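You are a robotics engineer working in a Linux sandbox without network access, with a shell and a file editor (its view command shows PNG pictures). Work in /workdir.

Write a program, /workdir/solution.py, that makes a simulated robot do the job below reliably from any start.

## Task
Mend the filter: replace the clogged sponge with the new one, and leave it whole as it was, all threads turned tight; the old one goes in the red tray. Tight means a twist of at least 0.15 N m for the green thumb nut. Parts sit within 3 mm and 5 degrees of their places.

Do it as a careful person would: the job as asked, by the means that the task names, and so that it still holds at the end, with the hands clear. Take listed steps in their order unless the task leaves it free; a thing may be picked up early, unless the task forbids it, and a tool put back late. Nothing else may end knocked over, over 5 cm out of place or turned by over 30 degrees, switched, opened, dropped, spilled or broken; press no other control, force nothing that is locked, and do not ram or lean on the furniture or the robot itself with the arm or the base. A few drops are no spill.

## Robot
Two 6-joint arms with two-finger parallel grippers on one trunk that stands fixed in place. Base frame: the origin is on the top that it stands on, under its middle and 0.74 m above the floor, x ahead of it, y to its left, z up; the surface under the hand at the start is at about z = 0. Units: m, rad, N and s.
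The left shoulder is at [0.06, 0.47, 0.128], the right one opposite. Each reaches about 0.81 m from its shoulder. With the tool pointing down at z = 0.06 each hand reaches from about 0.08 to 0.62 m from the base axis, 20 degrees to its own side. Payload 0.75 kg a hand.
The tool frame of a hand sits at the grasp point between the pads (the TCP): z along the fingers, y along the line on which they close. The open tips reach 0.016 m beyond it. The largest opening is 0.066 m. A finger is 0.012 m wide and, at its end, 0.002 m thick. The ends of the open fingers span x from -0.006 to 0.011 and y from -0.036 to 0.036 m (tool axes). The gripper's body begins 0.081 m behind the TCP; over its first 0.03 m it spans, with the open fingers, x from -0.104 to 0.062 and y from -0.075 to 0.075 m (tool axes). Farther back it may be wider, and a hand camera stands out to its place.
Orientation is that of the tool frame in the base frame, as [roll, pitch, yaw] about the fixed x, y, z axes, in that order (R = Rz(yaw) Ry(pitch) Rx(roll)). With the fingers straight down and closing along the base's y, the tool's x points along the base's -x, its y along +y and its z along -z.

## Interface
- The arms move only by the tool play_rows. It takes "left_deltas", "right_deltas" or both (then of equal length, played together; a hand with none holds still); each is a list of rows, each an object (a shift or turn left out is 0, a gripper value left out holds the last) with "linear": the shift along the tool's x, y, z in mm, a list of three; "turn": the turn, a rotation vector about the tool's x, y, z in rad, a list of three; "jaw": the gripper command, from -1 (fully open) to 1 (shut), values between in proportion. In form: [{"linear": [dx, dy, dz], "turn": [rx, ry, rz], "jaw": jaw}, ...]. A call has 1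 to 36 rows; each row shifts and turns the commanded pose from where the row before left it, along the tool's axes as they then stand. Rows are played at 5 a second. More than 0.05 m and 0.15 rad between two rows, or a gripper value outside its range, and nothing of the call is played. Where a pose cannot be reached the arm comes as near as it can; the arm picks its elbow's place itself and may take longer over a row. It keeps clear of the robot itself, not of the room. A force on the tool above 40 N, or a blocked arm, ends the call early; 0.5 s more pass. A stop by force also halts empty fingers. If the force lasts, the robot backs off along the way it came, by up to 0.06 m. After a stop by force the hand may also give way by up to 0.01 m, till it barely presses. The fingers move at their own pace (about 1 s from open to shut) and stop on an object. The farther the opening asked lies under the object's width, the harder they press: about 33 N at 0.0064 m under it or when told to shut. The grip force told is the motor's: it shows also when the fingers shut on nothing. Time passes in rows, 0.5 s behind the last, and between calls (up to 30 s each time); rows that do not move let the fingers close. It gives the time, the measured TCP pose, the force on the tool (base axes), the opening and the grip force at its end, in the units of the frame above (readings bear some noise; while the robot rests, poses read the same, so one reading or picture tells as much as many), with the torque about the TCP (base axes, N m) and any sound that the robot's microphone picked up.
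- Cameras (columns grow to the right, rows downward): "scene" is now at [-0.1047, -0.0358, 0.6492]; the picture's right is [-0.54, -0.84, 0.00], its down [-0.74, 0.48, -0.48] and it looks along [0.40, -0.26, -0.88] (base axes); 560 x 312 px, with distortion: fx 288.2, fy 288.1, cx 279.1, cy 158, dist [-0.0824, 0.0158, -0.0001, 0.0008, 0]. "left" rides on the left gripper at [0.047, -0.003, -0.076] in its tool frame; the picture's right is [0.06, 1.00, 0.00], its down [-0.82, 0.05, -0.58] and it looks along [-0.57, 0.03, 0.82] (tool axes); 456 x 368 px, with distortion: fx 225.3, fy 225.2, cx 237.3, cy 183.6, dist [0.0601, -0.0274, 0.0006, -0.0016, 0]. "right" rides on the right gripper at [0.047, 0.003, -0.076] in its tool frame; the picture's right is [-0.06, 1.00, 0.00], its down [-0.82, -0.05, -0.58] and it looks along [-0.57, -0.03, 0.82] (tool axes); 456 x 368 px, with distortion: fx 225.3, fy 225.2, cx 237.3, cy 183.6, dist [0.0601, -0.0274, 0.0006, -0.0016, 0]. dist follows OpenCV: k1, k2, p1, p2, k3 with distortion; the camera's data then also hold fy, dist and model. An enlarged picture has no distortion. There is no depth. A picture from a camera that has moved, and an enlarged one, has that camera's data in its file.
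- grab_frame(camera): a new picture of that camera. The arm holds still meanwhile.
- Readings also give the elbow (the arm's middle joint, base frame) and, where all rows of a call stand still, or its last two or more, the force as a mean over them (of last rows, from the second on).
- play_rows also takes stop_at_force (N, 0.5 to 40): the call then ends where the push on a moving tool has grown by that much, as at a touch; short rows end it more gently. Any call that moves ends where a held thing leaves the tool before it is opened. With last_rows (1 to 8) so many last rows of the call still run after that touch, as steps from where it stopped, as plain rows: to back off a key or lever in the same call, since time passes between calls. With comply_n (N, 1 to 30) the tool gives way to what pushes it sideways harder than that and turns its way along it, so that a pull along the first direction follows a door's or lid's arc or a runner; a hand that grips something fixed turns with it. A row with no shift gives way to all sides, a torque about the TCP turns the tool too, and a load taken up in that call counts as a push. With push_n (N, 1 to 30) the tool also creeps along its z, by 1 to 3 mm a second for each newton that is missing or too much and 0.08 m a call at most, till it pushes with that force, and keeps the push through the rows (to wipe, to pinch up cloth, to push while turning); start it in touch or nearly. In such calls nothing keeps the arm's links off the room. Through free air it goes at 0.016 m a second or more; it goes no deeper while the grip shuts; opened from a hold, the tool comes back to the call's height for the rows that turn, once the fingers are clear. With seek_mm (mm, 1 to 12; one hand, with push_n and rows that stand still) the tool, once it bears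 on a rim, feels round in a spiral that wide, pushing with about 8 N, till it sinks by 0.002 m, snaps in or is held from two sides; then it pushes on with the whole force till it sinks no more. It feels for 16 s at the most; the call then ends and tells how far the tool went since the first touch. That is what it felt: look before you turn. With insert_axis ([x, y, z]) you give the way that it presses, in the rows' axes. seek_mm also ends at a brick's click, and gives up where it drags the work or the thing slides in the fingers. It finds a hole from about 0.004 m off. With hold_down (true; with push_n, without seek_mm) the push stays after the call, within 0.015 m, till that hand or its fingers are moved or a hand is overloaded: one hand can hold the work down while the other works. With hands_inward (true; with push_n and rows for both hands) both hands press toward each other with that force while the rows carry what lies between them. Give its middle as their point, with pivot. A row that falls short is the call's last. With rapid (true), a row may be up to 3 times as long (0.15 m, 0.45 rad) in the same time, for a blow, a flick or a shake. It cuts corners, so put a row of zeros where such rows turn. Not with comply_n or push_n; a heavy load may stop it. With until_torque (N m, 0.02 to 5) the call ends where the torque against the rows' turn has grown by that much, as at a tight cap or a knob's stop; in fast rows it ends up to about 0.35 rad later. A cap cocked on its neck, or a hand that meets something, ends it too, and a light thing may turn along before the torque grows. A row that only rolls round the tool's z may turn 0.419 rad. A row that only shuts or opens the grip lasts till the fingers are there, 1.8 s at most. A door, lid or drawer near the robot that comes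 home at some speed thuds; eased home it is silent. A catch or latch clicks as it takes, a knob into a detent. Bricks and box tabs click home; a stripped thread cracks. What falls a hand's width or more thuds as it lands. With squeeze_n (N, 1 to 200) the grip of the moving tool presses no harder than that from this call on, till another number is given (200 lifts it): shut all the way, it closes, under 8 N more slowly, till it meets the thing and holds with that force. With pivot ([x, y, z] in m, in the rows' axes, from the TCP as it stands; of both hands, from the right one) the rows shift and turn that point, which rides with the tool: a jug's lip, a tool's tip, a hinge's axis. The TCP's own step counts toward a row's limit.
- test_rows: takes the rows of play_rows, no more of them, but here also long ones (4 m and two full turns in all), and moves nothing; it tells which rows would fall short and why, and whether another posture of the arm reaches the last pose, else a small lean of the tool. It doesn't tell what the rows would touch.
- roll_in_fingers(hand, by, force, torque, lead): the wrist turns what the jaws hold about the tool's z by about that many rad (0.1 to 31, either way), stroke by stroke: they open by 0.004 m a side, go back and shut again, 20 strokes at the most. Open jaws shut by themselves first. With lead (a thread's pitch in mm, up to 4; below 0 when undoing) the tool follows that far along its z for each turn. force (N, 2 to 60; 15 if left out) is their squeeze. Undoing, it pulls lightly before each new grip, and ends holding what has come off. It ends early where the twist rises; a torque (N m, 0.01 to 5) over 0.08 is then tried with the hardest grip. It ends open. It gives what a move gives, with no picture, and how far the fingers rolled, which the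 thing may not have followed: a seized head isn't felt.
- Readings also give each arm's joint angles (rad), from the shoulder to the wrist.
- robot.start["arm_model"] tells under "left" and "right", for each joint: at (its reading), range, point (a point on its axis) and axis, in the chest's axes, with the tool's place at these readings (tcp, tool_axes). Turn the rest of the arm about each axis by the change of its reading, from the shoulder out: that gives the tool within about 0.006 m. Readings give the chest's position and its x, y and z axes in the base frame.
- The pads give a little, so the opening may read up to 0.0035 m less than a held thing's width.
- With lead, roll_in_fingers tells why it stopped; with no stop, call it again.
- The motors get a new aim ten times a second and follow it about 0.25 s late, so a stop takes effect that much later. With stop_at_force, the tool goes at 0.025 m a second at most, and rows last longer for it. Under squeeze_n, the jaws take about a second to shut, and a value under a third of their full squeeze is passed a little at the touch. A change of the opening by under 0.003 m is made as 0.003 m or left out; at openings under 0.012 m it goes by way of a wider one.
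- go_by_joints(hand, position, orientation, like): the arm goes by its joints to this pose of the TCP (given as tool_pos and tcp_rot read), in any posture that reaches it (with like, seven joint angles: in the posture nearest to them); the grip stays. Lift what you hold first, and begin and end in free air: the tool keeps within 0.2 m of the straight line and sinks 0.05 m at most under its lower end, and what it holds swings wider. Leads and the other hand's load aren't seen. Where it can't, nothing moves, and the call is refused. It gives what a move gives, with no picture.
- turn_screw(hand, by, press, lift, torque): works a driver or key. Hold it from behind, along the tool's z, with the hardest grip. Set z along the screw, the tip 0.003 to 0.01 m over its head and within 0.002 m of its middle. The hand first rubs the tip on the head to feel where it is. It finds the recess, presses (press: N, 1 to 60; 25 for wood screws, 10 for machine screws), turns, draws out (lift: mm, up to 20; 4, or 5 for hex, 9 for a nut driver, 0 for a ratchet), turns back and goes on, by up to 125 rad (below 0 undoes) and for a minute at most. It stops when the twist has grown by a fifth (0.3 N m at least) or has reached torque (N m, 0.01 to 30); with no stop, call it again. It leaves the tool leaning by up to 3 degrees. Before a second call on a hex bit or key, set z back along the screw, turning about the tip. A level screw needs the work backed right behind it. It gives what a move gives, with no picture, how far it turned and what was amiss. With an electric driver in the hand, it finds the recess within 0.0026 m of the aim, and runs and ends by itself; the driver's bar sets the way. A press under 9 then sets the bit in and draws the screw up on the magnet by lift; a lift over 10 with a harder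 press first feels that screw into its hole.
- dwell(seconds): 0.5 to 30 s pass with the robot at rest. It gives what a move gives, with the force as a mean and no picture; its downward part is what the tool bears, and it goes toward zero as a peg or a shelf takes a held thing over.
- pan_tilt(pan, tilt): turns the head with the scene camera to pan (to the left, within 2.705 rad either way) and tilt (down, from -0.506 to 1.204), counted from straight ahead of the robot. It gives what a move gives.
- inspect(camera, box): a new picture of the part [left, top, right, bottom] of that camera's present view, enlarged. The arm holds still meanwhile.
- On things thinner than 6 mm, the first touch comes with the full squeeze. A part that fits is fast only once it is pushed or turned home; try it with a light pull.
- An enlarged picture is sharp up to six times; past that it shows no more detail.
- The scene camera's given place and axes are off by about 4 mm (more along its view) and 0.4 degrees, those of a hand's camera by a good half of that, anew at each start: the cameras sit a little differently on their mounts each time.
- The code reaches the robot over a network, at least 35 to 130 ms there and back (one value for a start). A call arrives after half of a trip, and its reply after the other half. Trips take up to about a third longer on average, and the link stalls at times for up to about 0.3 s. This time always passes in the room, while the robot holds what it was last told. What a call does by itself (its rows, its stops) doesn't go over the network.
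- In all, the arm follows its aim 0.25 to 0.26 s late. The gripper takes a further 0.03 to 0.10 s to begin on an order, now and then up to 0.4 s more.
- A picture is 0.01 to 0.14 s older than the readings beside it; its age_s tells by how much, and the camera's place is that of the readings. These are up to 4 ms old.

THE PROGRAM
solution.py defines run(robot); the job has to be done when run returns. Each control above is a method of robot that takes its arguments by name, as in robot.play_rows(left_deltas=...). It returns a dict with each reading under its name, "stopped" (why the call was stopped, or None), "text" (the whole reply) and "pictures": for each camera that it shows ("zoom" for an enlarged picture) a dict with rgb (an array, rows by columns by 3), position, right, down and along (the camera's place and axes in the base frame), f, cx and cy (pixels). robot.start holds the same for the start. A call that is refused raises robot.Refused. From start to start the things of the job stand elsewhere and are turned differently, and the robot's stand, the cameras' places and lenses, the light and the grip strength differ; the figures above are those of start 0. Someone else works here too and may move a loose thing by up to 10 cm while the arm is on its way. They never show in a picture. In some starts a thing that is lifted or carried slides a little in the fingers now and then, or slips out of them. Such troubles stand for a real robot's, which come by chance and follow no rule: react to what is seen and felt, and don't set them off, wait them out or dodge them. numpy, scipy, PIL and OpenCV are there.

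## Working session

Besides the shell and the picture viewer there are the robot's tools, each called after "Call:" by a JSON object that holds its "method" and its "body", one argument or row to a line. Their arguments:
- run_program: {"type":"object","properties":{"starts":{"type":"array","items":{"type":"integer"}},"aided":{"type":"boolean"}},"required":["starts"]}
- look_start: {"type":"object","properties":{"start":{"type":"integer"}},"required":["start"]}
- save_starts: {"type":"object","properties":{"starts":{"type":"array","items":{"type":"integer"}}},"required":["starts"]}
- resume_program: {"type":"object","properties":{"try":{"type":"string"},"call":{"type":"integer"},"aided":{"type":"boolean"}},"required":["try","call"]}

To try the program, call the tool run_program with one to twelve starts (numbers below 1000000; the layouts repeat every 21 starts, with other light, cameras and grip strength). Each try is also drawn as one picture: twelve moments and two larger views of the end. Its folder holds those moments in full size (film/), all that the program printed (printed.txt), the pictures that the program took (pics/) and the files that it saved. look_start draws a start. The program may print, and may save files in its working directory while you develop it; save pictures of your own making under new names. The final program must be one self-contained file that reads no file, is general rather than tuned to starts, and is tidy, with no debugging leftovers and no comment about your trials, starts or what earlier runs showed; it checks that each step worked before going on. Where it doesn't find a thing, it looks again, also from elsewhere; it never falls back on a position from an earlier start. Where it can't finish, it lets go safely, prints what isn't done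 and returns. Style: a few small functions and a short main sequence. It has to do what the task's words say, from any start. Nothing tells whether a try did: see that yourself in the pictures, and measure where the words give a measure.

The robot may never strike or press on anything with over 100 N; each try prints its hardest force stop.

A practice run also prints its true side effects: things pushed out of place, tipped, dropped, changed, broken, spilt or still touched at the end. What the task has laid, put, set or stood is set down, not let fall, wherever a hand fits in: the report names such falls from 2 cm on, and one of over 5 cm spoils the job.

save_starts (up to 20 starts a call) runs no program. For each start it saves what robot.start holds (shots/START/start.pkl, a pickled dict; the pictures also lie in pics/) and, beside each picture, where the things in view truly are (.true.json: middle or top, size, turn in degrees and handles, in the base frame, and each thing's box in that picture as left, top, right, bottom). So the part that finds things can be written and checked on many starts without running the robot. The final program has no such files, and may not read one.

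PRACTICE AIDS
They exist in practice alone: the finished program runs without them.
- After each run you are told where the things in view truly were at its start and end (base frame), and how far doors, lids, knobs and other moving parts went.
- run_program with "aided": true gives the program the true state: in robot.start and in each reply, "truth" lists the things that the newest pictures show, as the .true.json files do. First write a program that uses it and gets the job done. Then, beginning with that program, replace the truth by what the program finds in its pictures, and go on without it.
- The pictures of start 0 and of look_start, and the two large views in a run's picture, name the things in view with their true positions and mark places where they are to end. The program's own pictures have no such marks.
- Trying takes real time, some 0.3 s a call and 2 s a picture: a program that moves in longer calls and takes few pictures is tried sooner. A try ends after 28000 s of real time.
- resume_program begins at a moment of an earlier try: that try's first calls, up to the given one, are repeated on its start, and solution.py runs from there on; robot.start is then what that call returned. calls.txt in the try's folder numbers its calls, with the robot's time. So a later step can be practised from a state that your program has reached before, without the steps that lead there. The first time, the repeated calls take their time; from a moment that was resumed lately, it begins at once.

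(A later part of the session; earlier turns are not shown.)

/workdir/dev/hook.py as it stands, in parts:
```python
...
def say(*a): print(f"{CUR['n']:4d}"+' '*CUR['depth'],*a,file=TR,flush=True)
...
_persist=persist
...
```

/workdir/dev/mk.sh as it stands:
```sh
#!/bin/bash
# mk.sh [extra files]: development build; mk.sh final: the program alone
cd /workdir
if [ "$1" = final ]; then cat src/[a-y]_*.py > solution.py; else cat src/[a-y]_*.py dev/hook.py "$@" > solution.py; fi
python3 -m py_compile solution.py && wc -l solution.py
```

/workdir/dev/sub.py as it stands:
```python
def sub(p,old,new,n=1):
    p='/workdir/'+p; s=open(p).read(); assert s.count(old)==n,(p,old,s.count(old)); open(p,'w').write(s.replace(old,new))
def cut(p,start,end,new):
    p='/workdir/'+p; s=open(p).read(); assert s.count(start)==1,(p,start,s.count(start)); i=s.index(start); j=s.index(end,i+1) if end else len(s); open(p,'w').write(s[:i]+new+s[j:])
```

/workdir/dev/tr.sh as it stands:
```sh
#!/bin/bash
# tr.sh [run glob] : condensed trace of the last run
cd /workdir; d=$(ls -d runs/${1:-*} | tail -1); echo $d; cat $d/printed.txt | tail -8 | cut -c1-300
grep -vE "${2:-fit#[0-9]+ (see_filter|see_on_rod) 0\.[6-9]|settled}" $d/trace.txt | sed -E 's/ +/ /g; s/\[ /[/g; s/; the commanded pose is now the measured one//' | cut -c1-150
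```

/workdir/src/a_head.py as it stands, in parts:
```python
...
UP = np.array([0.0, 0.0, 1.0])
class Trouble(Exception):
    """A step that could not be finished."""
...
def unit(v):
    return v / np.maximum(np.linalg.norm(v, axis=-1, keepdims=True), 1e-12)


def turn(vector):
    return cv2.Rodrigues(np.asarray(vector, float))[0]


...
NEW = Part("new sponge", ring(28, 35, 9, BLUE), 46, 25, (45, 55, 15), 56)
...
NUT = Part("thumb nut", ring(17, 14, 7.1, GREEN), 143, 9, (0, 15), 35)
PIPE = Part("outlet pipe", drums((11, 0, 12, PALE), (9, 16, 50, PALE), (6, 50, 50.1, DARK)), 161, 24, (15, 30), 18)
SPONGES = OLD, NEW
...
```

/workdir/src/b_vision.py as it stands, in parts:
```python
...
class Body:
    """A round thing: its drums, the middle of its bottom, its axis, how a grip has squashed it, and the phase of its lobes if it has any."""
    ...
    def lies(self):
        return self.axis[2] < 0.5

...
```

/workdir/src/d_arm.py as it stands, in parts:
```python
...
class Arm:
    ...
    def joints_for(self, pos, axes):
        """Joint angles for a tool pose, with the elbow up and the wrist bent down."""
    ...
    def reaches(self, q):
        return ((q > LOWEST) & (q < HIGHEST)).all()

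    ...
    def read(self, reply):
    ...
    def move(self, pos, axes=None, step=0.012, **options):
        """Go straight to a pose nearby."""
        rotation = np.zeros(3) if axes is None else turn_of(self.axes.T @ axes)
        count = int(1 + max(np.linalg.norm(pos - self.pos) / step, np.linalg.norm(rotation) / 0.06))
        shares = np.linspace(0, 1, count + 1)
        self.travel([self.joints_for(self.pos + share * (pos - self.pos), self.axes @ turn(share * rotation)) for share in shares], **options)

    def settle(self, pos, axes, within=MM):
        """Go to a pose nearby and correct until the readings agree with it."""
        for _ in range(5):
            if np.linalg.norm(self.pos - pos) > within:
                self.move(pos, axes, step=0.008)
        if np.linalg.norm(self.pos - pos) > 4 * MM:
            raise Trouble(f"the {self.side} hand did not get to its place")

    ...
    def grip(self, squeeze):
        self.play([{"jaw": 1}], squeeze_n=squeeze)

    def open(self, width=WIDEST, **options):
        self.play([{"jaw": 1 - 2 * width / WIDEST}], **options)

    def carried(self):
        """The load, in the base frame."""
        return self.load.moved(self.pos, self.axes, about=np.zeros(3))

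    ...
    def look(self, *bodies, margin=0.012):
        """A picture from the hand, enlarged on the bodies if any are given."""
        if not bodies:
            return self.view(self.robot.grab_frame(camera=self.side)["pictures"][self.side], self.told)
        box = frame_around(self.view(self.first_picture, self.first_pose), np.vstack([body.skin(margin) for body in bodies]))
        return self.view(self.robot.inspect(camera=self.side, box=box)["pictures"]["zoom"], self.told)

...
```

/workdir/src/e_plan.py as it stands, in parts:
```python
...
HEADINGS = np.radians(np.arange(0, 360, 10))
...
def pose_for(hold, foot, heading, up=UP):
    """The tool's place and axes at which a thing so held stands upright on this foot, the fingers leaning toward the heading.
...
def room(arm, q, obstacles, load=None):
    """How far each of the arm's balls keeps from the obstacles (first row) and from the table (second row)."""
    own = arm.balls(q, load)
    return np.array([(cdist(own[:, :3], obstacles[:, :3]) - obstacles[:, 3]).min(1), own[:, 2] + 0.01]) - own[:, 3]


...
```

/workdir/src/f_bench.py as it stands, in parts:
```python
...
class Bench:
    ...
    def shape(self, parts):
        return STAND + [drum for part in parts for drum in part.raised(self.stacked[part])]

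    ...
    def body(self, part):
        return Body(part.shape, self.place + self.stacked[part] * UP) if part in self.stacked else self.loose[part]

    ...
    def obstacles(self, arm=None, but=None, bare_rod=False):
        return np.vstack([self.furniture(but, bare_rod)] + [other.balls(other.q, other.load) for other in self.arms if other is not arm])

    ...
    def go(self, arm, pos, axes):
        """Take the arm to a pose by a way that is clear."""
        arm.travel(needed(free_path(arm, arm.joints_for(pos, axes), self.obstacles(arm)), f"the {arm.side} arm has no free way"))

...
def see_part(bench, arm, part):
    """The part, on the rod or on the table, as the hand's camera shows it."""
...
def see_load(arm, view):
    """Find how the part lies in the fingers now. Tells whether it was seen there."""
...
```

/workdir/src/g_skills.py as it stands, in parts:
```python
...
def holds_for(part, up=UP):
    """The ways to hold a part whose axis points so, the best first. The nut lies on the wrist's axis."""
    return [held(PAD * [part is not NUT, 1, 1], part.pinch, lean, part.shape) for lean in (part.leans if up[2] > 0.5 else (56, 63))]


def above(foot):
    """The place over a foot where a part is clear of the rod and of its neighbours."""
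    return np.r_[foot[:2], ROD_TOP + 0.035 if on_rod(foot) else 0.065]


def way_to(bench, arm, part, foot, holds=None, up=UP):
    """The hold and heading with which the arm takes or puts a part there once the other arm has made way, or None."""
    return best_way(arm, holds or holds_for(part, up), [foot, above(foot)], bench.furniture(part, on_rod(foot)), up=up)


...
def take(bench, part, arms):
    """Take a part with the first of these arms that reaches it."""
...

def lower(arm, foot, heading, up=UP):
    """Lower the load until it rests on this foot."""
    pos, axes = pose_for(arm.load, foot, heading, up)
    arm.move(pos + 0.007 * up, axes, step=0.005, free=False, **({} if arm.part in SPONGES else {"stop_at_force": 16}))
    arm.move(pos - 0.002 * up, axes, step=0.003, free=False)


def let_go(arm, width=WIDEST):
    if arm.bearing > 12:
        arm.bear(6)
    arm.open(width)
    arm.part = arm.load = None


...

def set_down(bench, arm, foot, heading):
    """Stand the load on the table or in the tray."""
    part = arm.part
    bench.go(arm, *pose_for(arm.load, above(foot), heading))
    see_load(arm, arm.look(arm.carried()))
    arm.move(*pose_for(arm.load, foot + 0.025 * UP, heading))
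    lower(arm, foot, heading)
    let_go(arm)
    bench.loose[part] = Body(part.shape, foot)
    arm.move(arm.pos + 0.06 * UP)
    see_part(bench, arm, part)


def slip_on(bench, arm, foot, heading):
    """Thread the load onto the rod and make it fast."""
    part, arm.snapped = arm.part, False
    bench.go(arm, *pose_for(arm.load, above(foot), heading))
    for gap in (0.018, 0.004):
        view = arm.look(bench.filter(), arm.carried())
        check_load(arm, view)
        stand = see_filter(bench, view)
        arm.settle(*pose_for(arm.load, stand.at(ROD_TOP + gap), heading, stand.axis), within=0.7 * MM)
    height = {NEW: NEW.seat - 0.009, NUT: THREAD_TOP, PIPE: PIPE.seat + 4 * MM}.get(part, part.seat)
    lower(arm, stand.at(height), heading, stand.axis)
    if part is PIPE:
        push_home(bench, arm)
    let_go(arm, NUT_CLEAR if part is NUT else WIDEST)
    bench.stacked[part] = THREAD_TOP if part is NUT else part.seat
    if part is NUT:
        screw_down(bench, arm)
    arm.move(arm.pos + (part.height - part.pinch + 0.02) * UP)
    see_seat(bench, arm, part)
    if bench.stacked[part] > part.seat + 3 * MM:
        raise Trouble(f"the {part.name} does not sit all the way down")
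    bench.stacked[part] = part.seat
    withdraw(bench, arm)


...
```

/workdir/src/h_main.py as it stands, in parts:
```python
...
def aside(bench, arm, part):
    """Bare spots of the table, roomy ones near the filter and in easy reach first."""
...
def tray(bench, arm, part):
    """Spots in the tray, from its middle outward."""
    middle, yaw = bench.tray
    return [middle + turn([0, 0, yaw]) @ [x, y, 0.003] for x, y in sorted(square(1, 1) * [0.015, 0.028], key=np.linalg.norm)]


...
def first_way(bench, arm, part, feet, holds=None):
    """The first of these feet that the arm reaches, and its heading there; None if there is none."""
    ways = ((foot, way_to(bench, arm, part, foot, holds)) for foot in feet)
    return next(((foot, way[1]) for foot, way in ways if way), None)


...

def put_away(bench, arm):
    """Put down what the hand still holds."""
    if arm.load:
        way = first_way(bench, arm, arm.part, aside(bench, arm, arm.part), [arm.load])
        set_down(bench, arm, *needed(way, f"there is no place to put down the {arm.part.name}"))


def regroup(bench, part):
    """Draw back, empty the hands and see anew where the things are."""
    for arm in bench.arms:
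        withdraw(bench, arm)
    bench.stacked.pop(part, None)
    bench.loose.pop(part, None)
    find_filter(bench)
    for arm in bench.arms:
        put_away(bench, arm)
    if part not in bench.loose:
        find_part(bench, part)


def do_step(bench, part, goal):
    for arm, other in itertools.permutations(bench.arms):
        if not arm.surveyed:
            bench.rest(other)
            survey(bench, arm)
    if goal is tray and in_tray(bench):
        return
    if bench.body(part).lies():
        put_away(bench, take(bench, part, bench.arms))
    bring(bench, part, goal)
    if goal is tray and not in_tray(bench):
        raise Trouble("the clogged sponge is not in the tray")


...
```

```bash
cd /workdir; python3 - <<'EOF'
exec(open('/workdir/dev/sub.py').read())
sub('src/d_arm.py','''        for _ in range(5):
            if np.linalg.norm(self.pos - pos) > within:''','''        for _ in range(7):
            if np.linalg.norm(self.pos - pos) > within:''')
sub('src/g_skills.py','''part.leans if up[2] > 0.5 else (56, 63))''','''part.leans if up[2] > 0.5 else (56, 63, 90, 115))''')
cut('src/g_skills.py','def lower(','def let_go(','''def lower(arm, foot, heading, up):
    """Lower the load until it rests on this foot."""
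    pos, axes = pose_for(arm.load, foot, heading, up)
    arm.move(pos + 0.007 * UP, axes, step=0.005, free=False, **({} if arm.part in SPONGES else {"stop_at_force": 16}))
    arm.move(pos - 0.002 * UP, axes, step=0.003, free=False)


''')
cut('src/g_skills.py','def set_down(','def slip_on(','''def set_down(bench, arm, foot, heading, up=UP):
    """Put the load on the table or in the tray."""
    part = arm.part
    bench.go(arm, *pose_for(arm.load, above(foot), heading, up))
    see_load(arm, arm.look(arm.carried()))
    arm.move(*pose_for(arm.load, foot + 0.025 * UP, heading, up))
    lower(arm, foot, heading, up)
    let_go(arm)
    bench.loose[part] = Body(part.shape, foot, up)
    arm.move(arm.pos + 0.06 * UP)
    see_part(bench, arm, part)


''')
cut('src/h_main.py','def put_away(','def regroup(','''def lay_down(bench, arm):
    """Lay the load where a hand can take it so as to stand it up."""
    part = arm.part
    for spot, heading in itertools.product(aside(bench, arm, part)[:40], HEADINGS[::3]):
        up = turn([0, 0, heading])[:, 0]
        foot = spot + part.shape[0][0] * UP - part.height / 2 * up
        if all(way_to(bench, arm, part, foot, holds, up) for holds in ([arm.load], holds_for(part, up)[:2])):
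            return set_down(bench, arm, foot, heading, up)
    raise Trouble(f"there is no place to put down the {part.name}")


def put_away(bench, arm):
    """Put down what the hand still holds, upright if the grip allows."""
    if arm.load:
        way = first_way(bench, arm, arm.part, aside(bench, arm, arm.part)[:100], [arm.load])
        set_down(bench, arm, *way) if way else lay_down(bench, arm)


''')
sub('src/h_main.py','''    if bench.body(part).lies():
        put_away(bench, take(bench, part, bench.arms))
''','''    for _ in range(2):
        if bench.body(part).lies():
            put_away(bench, take(bench, part, bench.arms))
''')
EOF
cat > dev/x8.py <<'EOF'
# knock the pipe over and have it stood up again, several times
STOP=1
_persist8=persist
def persist(bench,part,goal):
    _persist8(bench,part,goal)
    dice=np.random.default_rng(int(abs(bench.place[0])*1e6))
    for k in range(3):
        say('#### TOPPLE',k)
        arm=take(bench,PIPE,bench.arms); foot=arm.carried().foot*[1,1,0]
        for _ in range(50):
            d=dice.normal(size=2); d=np.r_[unit(d),0]; R=turn(np.cross(UP,d)*0.55)
            pos=foot+0.012*UP+R@(arm.pos-arm.carried().foot); q=arm.joints_for(pos,R@arm.axes)
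            if arm.reaches(q) and room(arm,q,bench.obstacles(arm)).min()>0.0: break
        arm.move(pos,R@arm.axes); let_go(arm); arm.move(arm.pos+0.06*UP); bench.loose[PIPE]=Body(PIPE.shape,foot)
        try: _persist(bench,PIPE,aside)
        except Trouble as e: say('GAVE UP',e); return
EOF
dev/mk.sh dev/x8.py
```

```text
1571 solution.py
```

Call:
{"method": "run_program", "body": {
  "starts": [7,3],
  "aided": true
}}

```text
start 7: the program ran to its end; ended at 479 s after 274 calls; force stops 0; side effects: none; picture: runs/038_start7/film.png
truly, at the start (base frame, m): filter stand middle [0.132, -0.065, 0.086], turned -106.0 degrees; green gravel basket middle [0.132, -0.065, 0.033], turned -106.0 degrees; new sponge middle [0.038, -0.131, 0.018], turned -116.0 degrees; white ring basket middle [0.132, -0.065, 0.094], turned -106.0 degrees; orange carbon basket middle [0.132, -0.065, 0.12], turned -106.0 degrees; filter cover middle [0.132, -0.065, 0.138], turned -106.0 degrees; green thumb nut middle [0.132, -0.065, 0.15], turned -106.0 degrees; outlet pipe middle [0.132, -0.065, 0.186], turned -106.0 degrees; clogged sponge middle [0.132, -0.065, 0.063], turned -106.0 degrees; tower scrap top [0.173, 0.167, 0.004], turned -117.0 degrees; leaflet middle [0.367, -0.357, 0.133], turned -104.0 degrees
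truly, at the end (base frame, m): filter stand middle [0.131, -0.068, 0.086], turned -105.0 degrees; green gravel basket middle [0.13, -0.068, 0.033], turned -105.0 degrees; new sponge middle [0.038, -0.131, 0.018], turned -116.0 degrees; white ring basket middle [0.131, -0.067, 0.094], turned -111.0 degrees; orange carbon basket middle [0.13, -0.068, 0.12], turned -107.0 degrees; filter cover middle [0.13, -0.068, 0.138], turned -107.0 degrees; green thumb nut middle [0.131, -0.068, 0.15], turned -105.0 degrees; outlet pipe middle [0.134, -0.207, 0.025], turned 93.0 degrees; clogged sponge middle [0.131, -0.069, 0.063], turned -106.0 degrees; tower scrap top [0.173, 0.167, 0.004], turned -117.0 degrees; leaflet middle [0.367, -0.357, 0.133], turned -104.0 degrees; red tray middle [0.173, 0.167, 0.015], turned -117.0 degrees
Mishap: the outlet pipe is not seen where it was.
Mishap: the outlet pipe is not seen where it was.

start 3: the program ran to its end; ended at 375 s after 199 calls; force stops 0; side effects: none; picture: runs/038_start3/film.png
truly, at the start (base frame, m): filter stand middle [0.205, 0.025, 0.086], turned -84.0 degrees; green gravel basket middle [0.205, 0.025, 0.033], turned -84.0 degrees; new sponge middle [0.13, -0.238, 0.018], turned -82.0 degrees; white ring basket middle [0.205, 0.025, 0.094], turned -84.0 degrees; orange carbon basket middle [0.205, 0.025, 0.12], turned -84.0 degrees; filter cover middle [0.205, 0.025, 0.138], turned -84.0 degrees; green thumb nut middle [0.205, 0.025, 0.15], turned -84.0 degrees; outlet pipe middle [0.205, 0.025, 0.186], turned -84.0 degrees; clogged sponge middle [0.205, 0.025, 0.063], turned -84.0 degrees; tower scrap top [0.186, 0.25, 0.004], turned -106.0 degrees; red tray middle [0.186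, 0.25, 0.015], turned -106.0 degrees; leaflet middle [0.395, -0.314, 0.133], turned -89.0 degrees
truly, at the end (base frame, m): filter stand middle [0.204, 0.022, 0.086], turned -84.0 degrees; green gravel basket middle [0.204, 0.022, 0.033], turned -84.0 degrees; new sponge middle [0.13, -0.238, 0.018], turned -82.0 degrees; white ring basket middle [0.204, 0.022, 0.094], turned -85.0 degrees; orange carbon basket middle [0.204, 0.023, 0.12], turned -85.0 degrees; filter cover middle [0.204, 0.023, 0.138], turned -85.0 degrees; green thumb nut middle [0.204, 0.022, 0.15], turned -84.0 degrees; outlet pipe middle [0.083, 0.044, 0.01], turned -7.0 degrees; clogged sponge middle [0.204, 0.022, 0.063], turned -85.0 degrees; tower scrap top [0.186, 0.25, 0.004], turned -106.0 degrees; leaflet middle [0.395, -0.314, 0.133], turned -89.0 degrees; red tray middle [0.186, 0.25, 0.015], turned -106.0 degrees
Mishap: the outlet pipe is not seen where it was.
Mishap: no hand reaches the outlet pipe.
Mishap: no hand reaches the outlet pipe.
Mishap: no hand reaches the outlet pipe.
Mishap: no hand reaches the outlet pipe.
Mishap: no hand reaches the outlet pipe.
Mishap: no hand reaches the outlet pipe.
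Mishap: no hand reaches the outlet pipe.
Mishap: no hand reaches the outlet pipe.
Mishap: no hand reaches the outlet pipe.
```

```bash
cd /workdir; dev/tr.sh 038_start7 'fit#.*(search 0\.[0-6]|see_filter)|settled|pull |bear|learnt' | sed -n '/TOPPLE 0/,$p' | cut -c1-130 | head -70; dev/tr.sh 038_start3 'fit#.*(search 0\.[0-6]|see_filter)|settled|pull |bear|learnt' | sed -n '/TOPPLE 0/,$p' | cut -c1-130| head -45
```

```text
 94 #### TOPPLE 0
 94 take outlet pipe t=206/332
 96 fit#68 best_fit 0.93 moved [0.2 -0.2 0.4] lean [0.2 -0.1] foot [156.9 -189.6 0.4]
 96 TRUTH filsta[131, -68, 86]y-105t0 outpip[164, -193, 25]y-105t0
 98 fit#69 best_fit 0.92 moved [-0.3 0.1 0.2] lean [0.2 -0.1] foot [156.5 -189.4 0.2]
 98 TRUTH filsta[131, -68, 86]y-105t0 outpip[164, -193, 25]y-105t0
 102 pinch 0.0167 32.8 pos [156.4 -188.6 34.8] F [1.2 0.5 0.4] tz -0.04
 102 lift right outlet pipe t=216/338
 104 fit#70 best_fit 0.91 moved [0.7 -1.1 -0.7] lean [0.4 -0.2] foot [157.2 -189.2 62. ]
 104 load [9.6 -0.9 33.7] [-14.8 -0.3] 0.0167 32.7
 104 TRUTH filsta[131, -68, 86]y-105t0 outpip[164, -192, 87]y-105t0
 107 take outlet pipe t=225/346
 109 fit#71 best_fit 0.92 moved [-3.2 2. 0.4] lean [0.1 -0.3] foot [154. -187.1 0.4]
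 109 TRUTH filsta[131, -68, 86]y-105t0 outpip[161, -190, 25]y-104t0
 111 fit#72 best_fit 0.92 moved [-0.4 -0. 0.4] lean [0.2 -0.1] foot [153.4 -187. 0.4]
 111 TRUTH filsta[131, -68, 86]y-105t0 outpip[161, -190, 25]y-104t0
 119 pinch 0.0167 33.3 pos [153.4 -187.4 34. ] F [0.4 1. 0.8] tz 0.02
 119 lift right outlet pipe t=240/355
 121 fit#73 best_fit 0.86 moved [0.9 0.5 -0.1] lean [0.6 0. ] foot [154.6 -186.9 62.3]
 121 load [7.9 -0.4 33.5] [-14.7 -0.5] 0.0167 33.1
 121 TRUTH filsta[131, -68, 86]y-105t0 outpip[162, -190, 88]y-103t0
 121 set_down right [155. -190. 0.] 1.22 t=243/359
 123 fit#74 best_fit 0.88 moved [0.1 -0.4 0.2] lean [-0.5 0.1] foot [156.9 -189.7 65.2]
 123 load [8.1 -0.6 33.2] [-14.6 -0.5] 0.0167 33.2
 123 TRUTH filsta[131, -68, 86]y-105t0 outpip[163, -193, 90]y-104t1
 126 lowered [-1.7 0.7 -0.2] pos [152.3 -189.8 34. ] F [-0.4 -0.4 7.5] tz -0.01
 129 fit#75 best_fit 0.94 moved [-0.6 0.2 0.4] lean [0.1 -0.2] foot [154.3 -189.7 0.4]
 129 TRUTH filsta[131, -68, 86]y-105t0 outpip[161, -193, 25]y-103t0
 129 #### TOPPLE 1
 129 take outlet pipe t=253/367
 131 fit#76 best_fit 0.96 moved [0.3 -0.2 0.5] lean [0.1 -0.2] foot [154.6 -189.7 0.5]
 131 TRUTH filsta[131, -68, 86]y-105t0 outpip[161, -193, 25]y-103t0
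 133 fit#77 best_fit 0.91 moved [-0.1 0.1 0.3] lean [0.1 -0.2] foot [154.4 -189.6 0.3]
 133 TRUTH filsta[131, -68, 86]y-105t0 outpip[161, -193, 25]y-103t0
 135 pinch 0.0167 32.9 pos [154.2 -188.4 35.4] F [0.1 0.9 2.5] tz -0.04
 135 lift right outlet pipe t=260/372
 137 fit#78 best_fit 0.89 moved [0.2 -1.3 -1.5] lean [0.4 -0.1] foot [153.7 -190.4 60.6]
 137 load [10.1 -0.4 34.3] [-14.8 -0.5] 0.0167 33.1
 137 TRUTH filsta[131, -68, 86]y-105t0 outpip[161, -194, 86]y-103t0
 140 take outlet pipe t=269/380
 142 fit#79 best_fit 0.15 moved [1.9 -20.7 -0.1] lean [0.1 0.1] foot [155.6 -211.2 -0.1]
 142 !!TROUBLE see_part the outlet pipe is not seen where it was
 142 regroup outlet pipe t=273/382
 148 find_part outlet pipe t=281/394
 151 fit#97 search 0.74 moved [2.6 -20.8 0.2] lean [0.2 -57.3] foot [155.1 -211.1 10.2]
 151 fit#98 search 0.75 moved [2.6 -19.5 0.3] lean [1.7 -57.3] foot [154.2 -209.9 12. ]
 155 fit#108 see_on_rod 0.35 moved [-0. 0. 0.2] lean [0.1 0.2] foot [126.8 -66. 161.2]
 155 take outlet pipe t=286/402
 157 fit#109 best_fit 0.82 moved [-1.2 -5.4 -1. ] lean [2.9 -56.8] foot [152.4 -215.5 6.4]
 157 TRUTH filsta[131, -68, 86]y-105t0 outpip[162, -240, 10]y171t93
 159 fit#110 best_fit 0.62 moved [2.9 0.6 -3.7] lean [1.2 -56.3] foot [156.2 -215.2 5.3]
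 159 TRUTH filsta[131, -68, 86]y-105t0 outpip[162, -240, 10]y171t93
 161 pinch 0.0158 33.3 pos [156.4 -244. 18. ] F [-0.9 0.9 -0.4] tz -0.07
 161 lift right outlet pipe t=302/410
 163 fit#111 best_fit 0.56 moved [-1.4 -1.1 -2.1] lean [0.2 -56. ] foot [154.5 -218.1 58.9]
 163 fit#112 best_fit 0.61 moved [-1.2 -8.3 -0.9] lean [0.5 -57. ] foot [154.3 -216.9 61.8]
 163 fit#113 best_fit 0.55 moved [-1.6 6.7 -3.6] lean [0.2 -55.9] foot [154.5 -218.1 58.8]
 163 fit#114 best_fit 0.33 moved [-0.1 -5.1 2.4] lean [4. -56.4] foot [153.4 -206.1 61.9]
 163 load [22.4 -1. 23.4] [-50. -0.8] 0.0158 33.1
 163 TRUTH filsta[131, -68, 86]y-105t0 outpip[163, -242, 67]y173t93
 163 set_down right [200. -175. 0.] 0.524 t=305/413
 165 fit#115 best_fit 0.78 moved [-0. -0.5 -1.1] lean [4.5 3.6] foot [197.2 -177.3 65.3]
 165 load [24.8 -2.1 21.1] [-52.5 0.4] 0.0158 33.2
 165 TRUTH filsta[131, -68, 86]y-105t0 outpip[207, -180, 91]y5t9
 168 lowered [0.2 -0.8 -0.8] pos [191.1 -178.8 30.3] F [-0.5 -0.2 6. ] tz -0.02
 171 fit#116 best_fit 0.90 moved [0.2 -1.1 -1.5] lean [0.4 -0.1] foot [200. -176.1 -1.5]
 171 TRUTH filsta[131, -68, 86]y-105t0 outpip[209, -181, 25]y6t0
 171 take outlet pipe t=321/428
 173 fit#117 best_fit 0.94 moved [1.8 -1.4 0.3] lean [0.1 -0.2] foot [201.8 -177.4 0.3]
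 173 TRUTH filsta[131, -68, 86]y-105t0 outpip[209, -181, 25]y6t0
 76 #### TOPPLE 0
 76 take outlet pipe t=203/242
 78 fit#75 best_fit 0.92 moved [0.4 0.2 0.8] lean [0.1 0.4] foot [94.9 93.2 0.8]
 78 TRUTH filsta[204, 22, 86]y-84t0 outpip[93, 94, 25]y-71t0
 80 fit#76 best_fit 0.91 moved [0.1 0.1 0.5] lean [0.1 0.4] foot [94.9 93.1 0.5]
 80 TRUTH filsta[204, 22, 86]y-84t0 outpip[93, 94, 25]y-71t0
 83 pinch 0.0165 32.4 pos [94.6 92.7 35.8] F [-0.1 2.1 1.8] tz 0.02
 83 lift left outlet pipe t=212/247
 85 fit#77 best_fit 0.88 moved [0.1 0.6 -1.5] lean [0.1 0.2] foot [94.8 92.9 60. ]
 85 load [9.5 0.1 34.5] [-14.4 0.1] 0.0165 33.4
 85 TRUTH filsta[204, 22, 86]y-84t0 outpip[93, 94, 85]y-71t0
 88 take outlet pipe t=221/255
 90 fit#78 best_fit 0.26 moved [-4. -21.5 -0.4] lean [-0.9 -0.4] foot [91.3 71.6 -0.4]
 90 !!TROUBLE see_part the outlet pipe is not seen where it was
 90 regroup outlet pipe t=224/257
 96 fit#79 search 0.70 moved [-2.8 -0.6 4. ] lean [-0.2 0.4] foot [200.1 21.1 4. ]
 96 find_part outlet pipe t=233/268
 99 fit#96 search 0.74 moved [-5.5 -2.2 4.3] lean [-9.7 -56.4] foot [82. 67. 16.1]
 103 fit#161 see_on_rod 0.27 moved [2.1 -0.9 0.3] lean [-0.6 -0.3] foot [202.1 21.1 161.3]
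 103 take outlet pipe t=239/283
 103 !!TROUBLE take no hand reaches the outlet pipe
 103 regroup outlet pipe t=239/283
 108 fit#162 search 0.70 moved [-2.7 -0.6 4. ] lean [-0.2 0.4] foot [200.2 21.1 4. ]
 108 fit#163 search 0.70 moved [-2.8 -0.6 4. ] lean [-0.2 0.4] foot [200.2 21.1 4. ]
 108 find_part outlet pipe t=250/292
 112 fit#199 search 0.75 moved [-5.4 -2.2 4.1] lean [-9.7 -56.5] foot [82.1 67. 15.8]
 115 fit#244 see_on_rod 0.27 moved [1.8 0.1 1.4] lean [-0.4 0.1] foot [201.8 22. 162.4]
 115 take outlet pipe t=256/307
 115 !!TROUBLE take no hand reaches the outlet pipe
 115 regroup outlet pipe t=256/308
 120 fit#245 search 0.70 moved [-2.7 -0.6 3.9] lean [-0.2 0.4] foot [200.2 21.1 3.9]
 120 fit#246 search 0.71 moved [-2.8 -0.6 4.1] lean [-0.2 0.4] foot [200.1 21.1 4.1]
 120 find_part outlet pipe t=268/316
 124 fit#282 search 0.76 moved [-5.5 -2.2 4.1] lean [-9.8 -56.4] foot [82.1 67. 16. ]
 127 fit#291 see_on_rod 0.31 moved [2.1 -0.7 0.4] lean [-0.7 0.4] foot [202.2 21. 161.4]
 127 take outlet pipe t=273/327
 127 !!TROUBLE take no hand reaches the outlet pipe
 127 regroup outlet pipe t=273/327
 132 fit#292 search 0.70 moved [-2.7 -0.6 4. ] lean [-0.2 0.4] foot [200.2 21.1 4. ]
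 132 fit#293 search 0.70 moved [-2.8 -0.6 4. ] lean [-0.2 0.4] foot [200.2 21.1 4. ]
 132 find_part outlet pipe t=282/336
 135 fit#309 search 0.70 moved [-2.9 0.4 3.9] lean [-9.4 -56.5] foot [81.9 67.2 15.9]
 139 fit#374 see_on_rod 0.28 moved [2.1 -1.2 0.8] lean [-0.7 0.1] foot [202.2 20.7 161.8]
 139 take outlet pipe t=287/352
 139 !!TROUBLE take no hand reaches the outlet pipe
```

```bash
cd /workdir; cat > dev/x7.py <<'EOF'
# emulate a slip in the first lift of each step
SLIPS=set(); DICE=None
_lift7=lift
def lift(bench,arm,part,hold):
    global DICE
    DICE=DICE or np.random.default_rng(int(abs(bench.place[0])*1e6))
    CUR['building']=CUR.get('building') or part is NEW
    key=(part,CUR['building'])
    if key not in SLIPS:
        SLIPS.add(key); up=DICE.uniform(0.03,0.055)
        if part in (PIPE,NUT) and not key[1]: up-=0.02
        say('SLIP at',up)
        arm.move(arm.pos+up*UP,step=0.007); arm.open(); arm.move(arm.pos+0.03*UP); arm.grip(25)
    _lift7(bench,arm,part,hold)
EOF
dev/mk.sh dev/x7.py
```

```text
1569 solution.py
```

Call:
{"method": "run_program", "body": {
  "starts": [0,11,3],
  "aided": true
}}

```text
start 0: the program ran to its end; ended at 4314 s after 2859 calls; force stops 1, the hardest at 40 N; side effects: none; picture: runs/039_start0/film.png
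truly, at the start (base frame, m): filter stand middle [0.117, -0.283, 0.086], turned -38.0 degrees; green gravel basket middle [0.117, -0.283, 0.033], turned -38.0 degrees; new sponge middle [0.217, -0.265, 0.018], turned -81.0 degrees; white ring basket middle [0.117, -0.283, 0.094], turned -38.0 degrees; orange carbon basket middle [0.117, -0.283, 0.12], turned -38.0 degrees; filter cover middle [0.117, -0.283, 0.138], turned -38.0 degrees; green thumb nut middle [0.117, -0.283, 0.15], turned -38.0 degrees; outlet pipe middle [0.117, -0.283, 0.186], turned -38.0 degrees; clogged sponge middle [0.117, -0.283, 0.063], turned -38.0 degrees; tower scrap top [0.202, 0.089, 0.004], turned -117.0 degrees; leaflet middle [0.413, -0.356, 0.133], turned -99.0 degrees
truly, at the end (base frame, m): filter stand middle [0.092, -0.314, 0.086], turned -31.0 degrees; green gravel basket middle [0.091, -0.314, 0.033], turned -4.0 degrees; new sponge middle [0.091, -0.314, 0.064], turned -94.0 degrees; white ring basket middle [0.092, -0.314, 0.094], turned 117.0 degrees; orange carbon basket middle [0.092, -0.314, 0.12], turned 147.0 degrees; filter cover middle [0.091, -0.314, 0.138], turned -173.0 degrees; green thumb nut middle [0.091, -0.315, 0.15], turned -173.0 degrees; outlet pipe middle [-0.009, -0.244, 0.025], turned -38.0 degrees; clogged sponge middle [0.196, 0.091, 0.022], turned -165.0 degrees; tower scrap top [0.202, 0.089, 0.004], turned -117.0 degrees; leaflet middle [0.413, -0.356, 0.133], turned -99.0 degrees
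Mishap: the outlet pipe is not seen in the fingers.
Mishap: the thumb nut is not seen in the fingers.
Mishap: the cover is not seen in the fingers.
Mishap: the orange basket is not seen in the fingers.
Mishap: the white basket is not seen in the fingers.
Mishap: the clogged sponge is not seen in the fingers.
Mishap: the new sponge is not seen in the fingers.
Mishap: the white basket is not seen in the fingers.
Mishap: the orange basket is not seen in the fingers.
Mishap: the cover is not seen in the fingers.
Mishap: the thumb nut is not seen in the fingers.
Mishap: the thumb nut does not get tight.
Mishap: the thumb nut does not come undone.
Mishap: the thumb nut does not come undone.
Mishap: no hand reaches the thumb nut.
Mishap: the thumb nut does not come undone.
Mishap: the thumb nut does not come undone.
Mishap: no hand reaches the thumb nut.
Mishap: no hand reaches the thumb nut.
Mishap: the thumb nut does not come undone.
Stopped: too many mishaps with the thumb nut. Not done: fit the thumb nut, fit the outlet pipe.

start 11: the program ran to its end; ended at 507 s after 273 calls; force stops 0; side effects: none; picture: runs/039_start11/film.png
truly, at the start (base frame, m): filter stand middle [0.171, -0.148, 0.086], turned -150.0 degrees; green gravel basket middle [0.171, -0.148, 0.033], turned -150.0 degrees; new sponge middle [0.087, -0.107, 0.018], turned -118.0 degrees; white ring basket middle [0.171, -0.148, 0.094], turned -150.0 degrees; orange carbon basket middle [0.171, -0.148, 0.12], turned -150.0 degrees; filter cover middle [0.171, -0.148, 0.138], turned -150.0 degrees; green thumb nut middle [0.171, -0.148, 0.15], turned -150.0 degrees; outlet pipe middle [0.171, -0.148, 0.186], turned -150.0 degrees; clogged sponge middle [0.171,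 -0.148, 0.063], turned -150.0 degrees; tower scrap top [0.136, 0.169, 0.004], turned -74.0 degrees; leaflet middle [0.401, -0.412, 0.133], turned -79.0 degrees
truly, at the end (base frame, m): filter stand middle [0.165, -0.152, 0.086], turned -142.0 degrees; green gravel basket middle [0.166, -0.152, 0.033], turned -144.0 degrees; new sponge middle [0.087, -0.107, 0.018], turned -118.0 degrees; white ring basket middle [0.165, -0.151, 0.094], turned -154.0 degrees; orange carbon basket middle [0.166, -0.151, 0.12], turned -148.0 degrees; filter cover middle [0.166, -0.151, 0.138], turned -148.0 degrees; green thumb nut middle [0.165, -0.152, 0.15], turned -142.0 degrees; outlet pipe middle [0.068, -0.046, 0.01], turned -128.0 degrees; clogged sponge middle [0.166, -0.152, 0.063], turned -152.0 degrees; tower scrap top [0.136, 0.169, 0.004], turned -74.0 degrees; leaflet middle [0.401, -0.412, 0.133], turned -79.0 degrees
Mishap: the outlet pipe is not seen in the fingers.
Mishap: the fingers did not close on the outlet pipe.
Mishap: the outlet pipe is not seen where it was.
Mishap: the fingers did not close on the outlet pipe.
Mishap: the outlet pipe is not seen where it was.
Mishap: the outlet pipe is not seen where it was.
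Mishap: the fingers did not close on the outlet pipe.
Mishap: no hand reaches the outlet pipe.
Mishap: the fingers did not close on the outlet pipe.
Mishap: the outlet pipe is not seen where it was.
Stopped: too many mishaps with the outlet pipe. Not done: take off the outlet pipe, take off the thumb nut, take off the cover, take off the orange basket, take off the white basket, put the clogged sponge in the tray, fit the new sponge, fit the white basket, fit the orange basket, fit the cover, fit the thumb nut, fit the outlet pipe.

start 3: the program ran to its end; ended at 1824 s after 1106 calls; force stops 0; side effects: none; picture: runs/039_start3/film.png
truly, at the start (base frame, m): filter stand middle [0.205, 0.025, 0.086], turned -84.0 degrees; green gravel basket middle [0.205, 0.025, 0.033], turned -84.0 degrees; new sponge middle [0.13, -0.238, 0.018], turned -82.0 degrees; white ring basket middle [0.205, 0.025, 0.094], turned -84.0 degrees; orange carbon basket middle [0.205, 0.025, 0.12], turned -84.0 degrees; filter cover middle [0.205, 0.025, 0.138], turned -84.0 degrees; green thumb nut middle [0.205, 0.025, 0.15], turned -84.0 degrees; outlet pipe middle [0.205, 0.025, 0.186], turned -84.0 degrees; clogged sponge middle [0.205, 0.025, 0.063], turned -84.0 degrees; tower scrap top [0.186, 0.25, 0.004], turned -106.0 degrees; red tray middle [0.186, 0.25, 0.015], turned -106.0 degrees; leaflet middle [0.395, -0.314, 0.133], turned -89.0 degrees
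truly, at the end (base frame, m): filter stand middle [0.197, 0.033, 0.086], turned 161.0 degrees; green gravel basket middle [0.197, 0.034, 0.033], turned 164.0 degrees; new sponge middle [0.197, 0.033, 0.063], turned 44.0 degrees; white ring basket middle [0.197, 0.032, 0.094], turned 156.0 degrees; orange carbon basket middle [0.198, 0.033, 0.12], turned -28.0 degrees; filter cover middle [0.197, 0.034, 0.138], turned -24.0 degrees; green thumb nut middle [0.197, 0.033, 0.15], turned 13.0 degrees; outlet pipe middle [0.197, 0.033, 0.186], turned 46.0 degrees; clogged sponge middle [0.181, 0.253, 0.022], turned 6.0 degrees; tower scrap top [0.186, 0.25, 0.004], turned -106.0 degrees; leaflet middle [0.395, -0.314, 0.133], turned -89.0 degrees; red tray middle [0.186, 0.25, 0.015], turned -106.0 degrees
Mishap: the outlet pipe is not seen in the fingers.
Mishap: the thumb nut is not seen in the fingers.
Mishap: the cover is not seen in the fingers.
Mishap: the orange basket is not seen in the fingers.
Mishap: the white basket is not seen in the fingers.
Mishap: the clogged sponge is not seen in the fingers.
Mishap: the new sponge is not seen in the fingers.
Mishap: the white basket is not seen in the fingers.
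Mishap: the orange basket is not seen in the fingers.
Mishap: the orange basket is not seen where it was.
Mishap: the cover is not seen in the fingers.
Mishap: the thumb nut is not seen in the fingers.
Mishap: the outlet pipe is not seen in the fingers.
```

```bash
cd /workdir; d=runs/039_start0; grep -n "screw_down\|TROUBLE\|heard" $d/trace.txt | sed -E 's/ +/ /g' | cut -c1-150 | tail -22; sed -n '/screw_down/,/does not get tight/p' $d/trace.txt | grep -vE "fit#|settled|roll -?[0-9]\.[0-9]+ True q -?2\.7" | sed -E 's/ +/ /g; s/\[ /[/g' | cut -c1-120 | sed -n '38,110p'
```

```text
77: 64 >> [ 110.9 -283.3 198.2] [-2.1, -6.2, -2.9] 0.0159 33.1 1 ['heard: pop']
83: 72 !!TROUBLE lift the outlet pipe is not seen in the fingers
371: 267 !!TROUBLE lift the thumb nut is not seen in the fingers
545: 352 !!TROUBLE lift the cover is not seen in the fingers
664: 396 !!TROUBLE lift the orange basket is not seen in the fingers
782: 438 !!TROUBLE lift the white basket is not seen in the fingers
901: 485 !!TROUBLE lift the clogged sponge is not seen in the fingers
1021: 541 !!TROUBLE lift the new sponge is not seen in the fingers
1070: 597 !!TROUBLE lift the white basket is not seen in the fingers
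1118: 652 !!TROUBLE lift the orange basket is not seen in the fingers
1166: 699 !!TROUBLE lift the cover is not seen in the fingers
1215: 756 !!TROUBLE lift the thumb nut is not seen in the fingers
1248: 789 screw_down right t=1301/1507
1601:1117 !!TROUBLE screw_down the thumb nut does not get tight
2007:1415 !!TROUBLE unscrew the thumb nut does not come undone
2419:1768 !!TROUBLE unscrew the thumb nut does not come undone
2506:1783 !!TROUBLE take no hand reaches the thumb nut
2918:2121 !!TROUBLE unscrew the thumb nut does not come undone
3332:2481 !!TROUBLE unscrew the thumb nut does not come undone
3419:2496 !!TROUBLE take no hand reaches the thumb nut
3506:2508 !!TROUBLE take no hand reaches the thumb nut
3919:2854 !!TROUBLE unscrew the thumb nut does not come undone
 839 roll 0.015 True q -0.855 pos [121.6 -282.7 162.1] F [-1.7 -1.3 14.7] tz 0.14
 840 roll 0.015 True q -0.842 pos [121.7 -282.7 162.1] F [-0.8 -1.4 15.4] tz 0.1
 841 roll 0.015 True q -0.828 pos [121.8 -282.7 162.1] F [-1.3 -1. 17.9] tz 0.1
 842 roll 0.015 True q -0.814 pos [121.8 -282.7 162.1] F [-2.1 0.3 17.3] tz 0.16
 843 roll 0.015 True q -0.795 pos [121.8 -282.7 162.1] F [1.2 0. 18.2] tz 0.16
 844 roll 0.015 True q -0.777 pos [121.8 -282.7 162.1] F [-0.1 1.3 17.6] tz 0.11
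 846 bear 0 pos [121.9 -282.6 162.3] F [-0.5 -3.1 0.8] tz 0.0
 849 seat 143.6
 849 TRUTH filsta[121, -278, 86]y-88t0 thunut[121, -278, 150]y56t180
 851 seat 142.2
 851 TRUTH filsta[121, -278, 86]y-88t0 thunut[121, -278, 150]y56t180
 853 pinch 0.0339 32.7 pos [121.3 -280.6 163.3] F [0.5 2.7 3.8] tz 0.06
 855 bear 10 pos [121.3 -280.7 163.3] F [0.8 3.8 9. ] tz 0.01
 857 roll 5.000 True q 2.318 pos [120.4 -281.6 163.4] F [1.2 3.7 5. ] tz 0.05
 858 bear 0 pos [120.5 -281.7 163.4] F [-0.7 0.5 1.1] tz -0.01
 861 seat 142.8
 861 TRUTH filsta[122, -278, 86]y-89t0 thunut[121, -278, 150]y128t180
 863 seat 143.8
 863 TRUTH filsta[122, -278, 86]y-89t0 thunut[121, -278, 150]y128t180
 867 pinch 0.0342 32.4 pos [122. -280.3 163. ] F [0.6 1.9 2.8] tz -0.03
 870 bear 10 pos [122. -280.5 163. ] F [-0.1 4.7 8. ] tz -0.04
 871 >> [115.8 -278.8 163.9] [0.4, -0.1, 0.6] 0.0339 33.3 36 ['row 19: the torque grew by the amount asked']
 871 roll 5.000 False q -0.975 pos [122.7 -282.2 162.8] F [0.4 -0.1 0.6] tz -0.03
 876 bear 23 pos [122.6 -282.2 162.5] F [-0.1 -0.1 22.4] tz 0.07
 877 roll 0.015 True q -0.969 pos [122.6 -282.3 162.5] F [-0.4 -0.6 21.6] tz 0.17
 878 roll 0.015 True q -0.954 pos [122.6 -282.3 162.5] F [-0.2 -1. 21.8] tz 0.24
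 879 roll 0.015 True q -0.936 pos [122.6 -282.3 162.5] F [1. 0.5 22.5] tz 0.15
 880 roll 0.015 True q -0.922 pos [122.6 -282.3 162.5] F [-0.4 -1.7 21. ] tz 0.15
 881 roll 0.015 True q -0.911 pos [122.6 -282.4 162.5] F [-1.5 -1. 19.3] tz 0.14
 882 roll 0.015 True q -0.898 pos [122.7 -282.5 162.5] F [-0.8 -2.2 19.9] tz 0.2
 883 roll 0.015 True q -0.880 pos [122.7 -282.5 162.5] F [0.1 -0.4 22.3] tz 0.17
 884 roll 0.015 True q -0.871 pos [122.6 -282.5 162.5] F [-0.6 -1.8 19.8] tz 0.16
 885 roll 0.015 True q -0.851 pos [122.6 -282.5 162.5] F [-0.7 -1.8 21. ] tz 0.14
 886 roll 0.015 True q -0.834 pos [122.6 -282.5 162.4] F [0.3 -0.3 21.8] tz 0.16
 887 roll 0.015 True q -0.829 pos [122.6 -282.6 162.4] F [-0.8 1. 22.2] tz 0.14
 888 roll 0.015 True q -0.810 pos [122.6 -282.6 162.4] F [-1. 1. 19.] tz 0.17
 889 roll 0.015 True q -0.798 pos [122.6 -282.6 162.4] F [-2.5 1.4 21.2] tz 0.18
 890 roll 0.015 True q -0.784 pos [122.7 -282.7 162.4] F [-2.6 1.2 18. ] tz 0.14
 891 roll 0.015 True q -0.766 pos [122.6 -282.7 162.4] F [-0.6 -1.9 20.4] tz 0.18
 892 roll 0.015 True q -0.753 pos [122.6 -282.7 162.4] F [-2.3 -1.4 20.4] tz 0.16
 893 roll 0.015 True q -0.741 pos [122.7 -282.7 162.3] F [-2. -0.9 20.4] tz 0.19
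 894 roll 0.015 True q -0.720 pos [122.6 -282.7 162.3] F [-3.1 -1.3 20.9] tz 0.17
 895 roll 0.015 True q -0.707 pos [122.7 -282.8 162.3] F [-2. -2.1 17.8] tz 0.14
 896 roll 0.015 True q -0.694 pos [122.7 -282.7 162.3] F [-1.5 0.2 25.2] tz 0.15
 897 roll 0.015 True q -0.681 pos [122.7 -282.7 162.3] F [-2.8 -1.8 20.6] tz 0.21
 898 roll 0.015 True q -0.669 pos [122.7 -282.8 162.3] F [-0.9 0.3 21.8] tz 0.19
 899 roll 0.015 True q -0.649 pos [122.6 -282.8 162.3] F [0.3 0.8 22. ] tz 0.15
 900 roll 0.015 True q -0.632 pos [122.6 -282.8 162.3] F [-0.4 -1.7 21. ] tz 0.13
 901 roll 0.015 True q -0.614 pos [122.7 -283. 162.1] F [-0.3 0.2 22.4] tz 0.15
 903 bear 0 pos [122.8 -283. 162.4] F [-3.5 -1.6 -0.4] tz 0.02
 906 seat 144.2
 906 TRUTH filsta[122, -278, 86]y-89t0 thunut[122, -278, 150]y6t180
 908 seat 142.3
 908 TRUTH filsta[122, -278, 86]y-89t0 thunut[122, -278, 150]y6t180
 911 pinch 0.0342 32.9 pos [122.4 -281.1 163.1] F [0.9 1.6 2.5] tz 0.02
 912 bear 10 pos [121.9 -280.9 163.1] F [2.5 1.9 11.1] tz 0.04
 914 roll 5.000 True q 2.318 pos [121.8 -281.8 163. ] F [-0.3 2.1 6.4] tz 0.06
 915 bear 0 pos [121.8 -281.9 163.1] F [-0.4 -0.4 0.1] tz 0.01
 918 seat 143.4
 918 TRUTH filsta[122, -278, 86]y-90t0 thunut[122, -279, 150]y79t180
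 920 seat 143.2
 920 TRUTH filsta[122, -278, 86]y-90t0 thunut[122, -279, 150]y79t180
 923 pinch 0.0348 33.1 pos [121.7 -280.5 163.6] F [-0.3 -0.8 0.2] tz -0.05
 925 bear 10 pos [122. -280.6 163.4] F [-1.4 3.1 12. ] tz 0.0
 927 roll 5.000 True q 2.299 pos [121.5 -282.8 160.6] F [-1.4 0.8 -0.3] tz 0.01
 927 bear 0 pos [121.5 -282.8 160.6] F [-1.4 0.8 -0.3] tz 0.01
 930 seat 143.4
 930 TRUTH filsta[122, -278, 86]y-90t0 thunut[122, -278, 150]y160t180
 932 seat 143.2
 932 TRUTH filsta[122, -278, 86]y-90t0 thunut[122, -278, 150]y160t180
 936 pinch 0.0345 32.9 pos [122.6 -281.4 163.8] F [-1.4 0.7 0. ] tz 0.01
 938 bear 10 pos [122.6 -281.3 163.6] F [-0.1 1.2 10.2] tz 0.0
 940 roll 5.000 True q 2.297 pos [121.2 -281.7 163.2] F [0.5 3.4 7.7] tz 0.1
```

```bash
cd /workdir; d=runs/039_start0; sed -n '1200,1330p' $d/trace.txt | grep -vE "fit#|settled|roll 0.015|bear 0|pinch" | sed -E 's/ +/ /g; s/\[ /[/g' | cut -c1-120; sed -n '1601,1680p' $d/trace.txt | grep -vE "fit#|settled|roll 0.015|bear 0|pinch" | sed -E 's/ +/ /g; s/\[ /[/g' | cut -c1-120
```

```text
 741 seat 133.6
 741 TRUTH filsta[121, -278, 86]y-88t0 filcov[122, -278, 138]y-119t0
 743 ==== STEP 10 thumb nut rod
 743 take thumb nut t=1234/1445
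 745 TRUTH filsta[121, -278, 86]y-88t0 thunut[170, -155, 7]y75t0
 747 TRUTH filsta[121, -278, 86]y-88t0 thunut[170, -155, 7]y75t0
 750 SLIP at 0.050468965779942566
 754 lift right thumb nut t=1251/1456
 756 !!TROUBLE lift the thumb nut is not seen in the fingers
 756 regroup thumb nut t=1253/1458
 762 find_part thumb nut t=1262/1467
 766 take thumb nut t=1267/1470
 768 TRUTH filsta[121, -278, 86]y-88t0 thunut[130, -155, 7]y98t180
 770 TRUTH filsta[121, -278, 86]y-88t0 thunut[130, -155, 7]y98t180
 773 lift right thumb nut t=1280/1478
 775 load [0.3 -0.5 19.2] [-0.1 0.7] 0.0339 33.5
 775 TRUTH filsta[121, -278, 86]y-88t0 thunut[130, -155, 70]y98t180
 775 slip_on right [115.1 -282.6 143. ] 1.22 t=1283/1482
 777 load [0. 0. 18.8] [-0.3 -0.9] 0.0339 32.7
 777 TRUTH filsta[121, -278, 86]y-88t0 thunut[116, -280, 212]y88t179
 780 load [0.4 0.1 19. ] [0.3 -1.1] 0.0339 33.1
 780 TRUTH filsta[121, -278, 86]y-88t0 thunut[120, -280, 196]y88t179
 788 lowered [-0.6 0.8 -2.6] pos [121.3 -281.7 169.4] F [-0.4 1.6 4.2] tz 0.01
 789 screw_down right t=1301/1507
 791 seat 143.7
 791 TRUTH filsta[121, -278, 86]y-88t0 thunut[121, -278, 150]y90t180
 793 seat 142.9
 793 TRUTH filsta[121, -278, 86]y-88t0 thunut[121, -278, 150]y90t180
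 799 bear 10 pos [121.4 -280.7 162.8] F [1.3 2.8 10.1] tz 0.04
 801 roll 5.000 True q 2.294 pos [120.1 -281.1 162.6] F [0.6 1.5 9.2] tz 0.11
 805 seat 142.4
 805 TRUTH filsta[121, -278, 86]y-88t0 thunut[121, -279, 150]y164t180
 807 seat 144.0
 807 TRUTH filsta[121, -278, 86]y-88t0 thunut[121, -279, 150]y164t180
 815 bear 10 pos [122. -280.7 163.1] F [1.2 3. 11.7] tz 0.02
 816 >> [114.8 -279. 164. ] [-0.4, -1.2, 0.1] 0.0348 32.9 36 ['row 18: the torque grew by the amount asked']
 816 roll 5.000 False q -1.143 pos [121.8 -282.4 162.9] F [-0.4 -1.2 0.1] tz -0.04
 819 bear 18 pos [121.5 -282.5 162.7] F [2. 2.6 19.5] tz 0.06
 849 seat 143.6
 849 TRUTH filsta[121, -278, 86]y-88t0 thunut[121, -278, 150]y56t180
 851 seat 142.2
 851 TRUTH filsta[121, -278, 86]y-88t0 thunut[121, -278, 150]y56t180
 855 bear 10 pos [121.3 -280.7 163.3] F [0.8 3.8 9. ] tz 0.01
 857 roll 5.000 True q 2.318 pos [120.4 -281.6 163.4] F [1.2 3.7 5. ] tz 0.05
 861 seat 142.8
 861 TRUTH filsta[122, -278, 86]y-89t0 thunut[121, -278, 150]y128t180
 863 seat 143.8
 863 TRUTH filsta[122, -278, 86]y-89t0 thunut[121, -278, 150]y128t180
1117 !!TROUBLE screw_down the thumb nut does not get tight
1117 regroup thumb nut t=1858/4450
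1124 find_part thumb nut t=1867/4460
```

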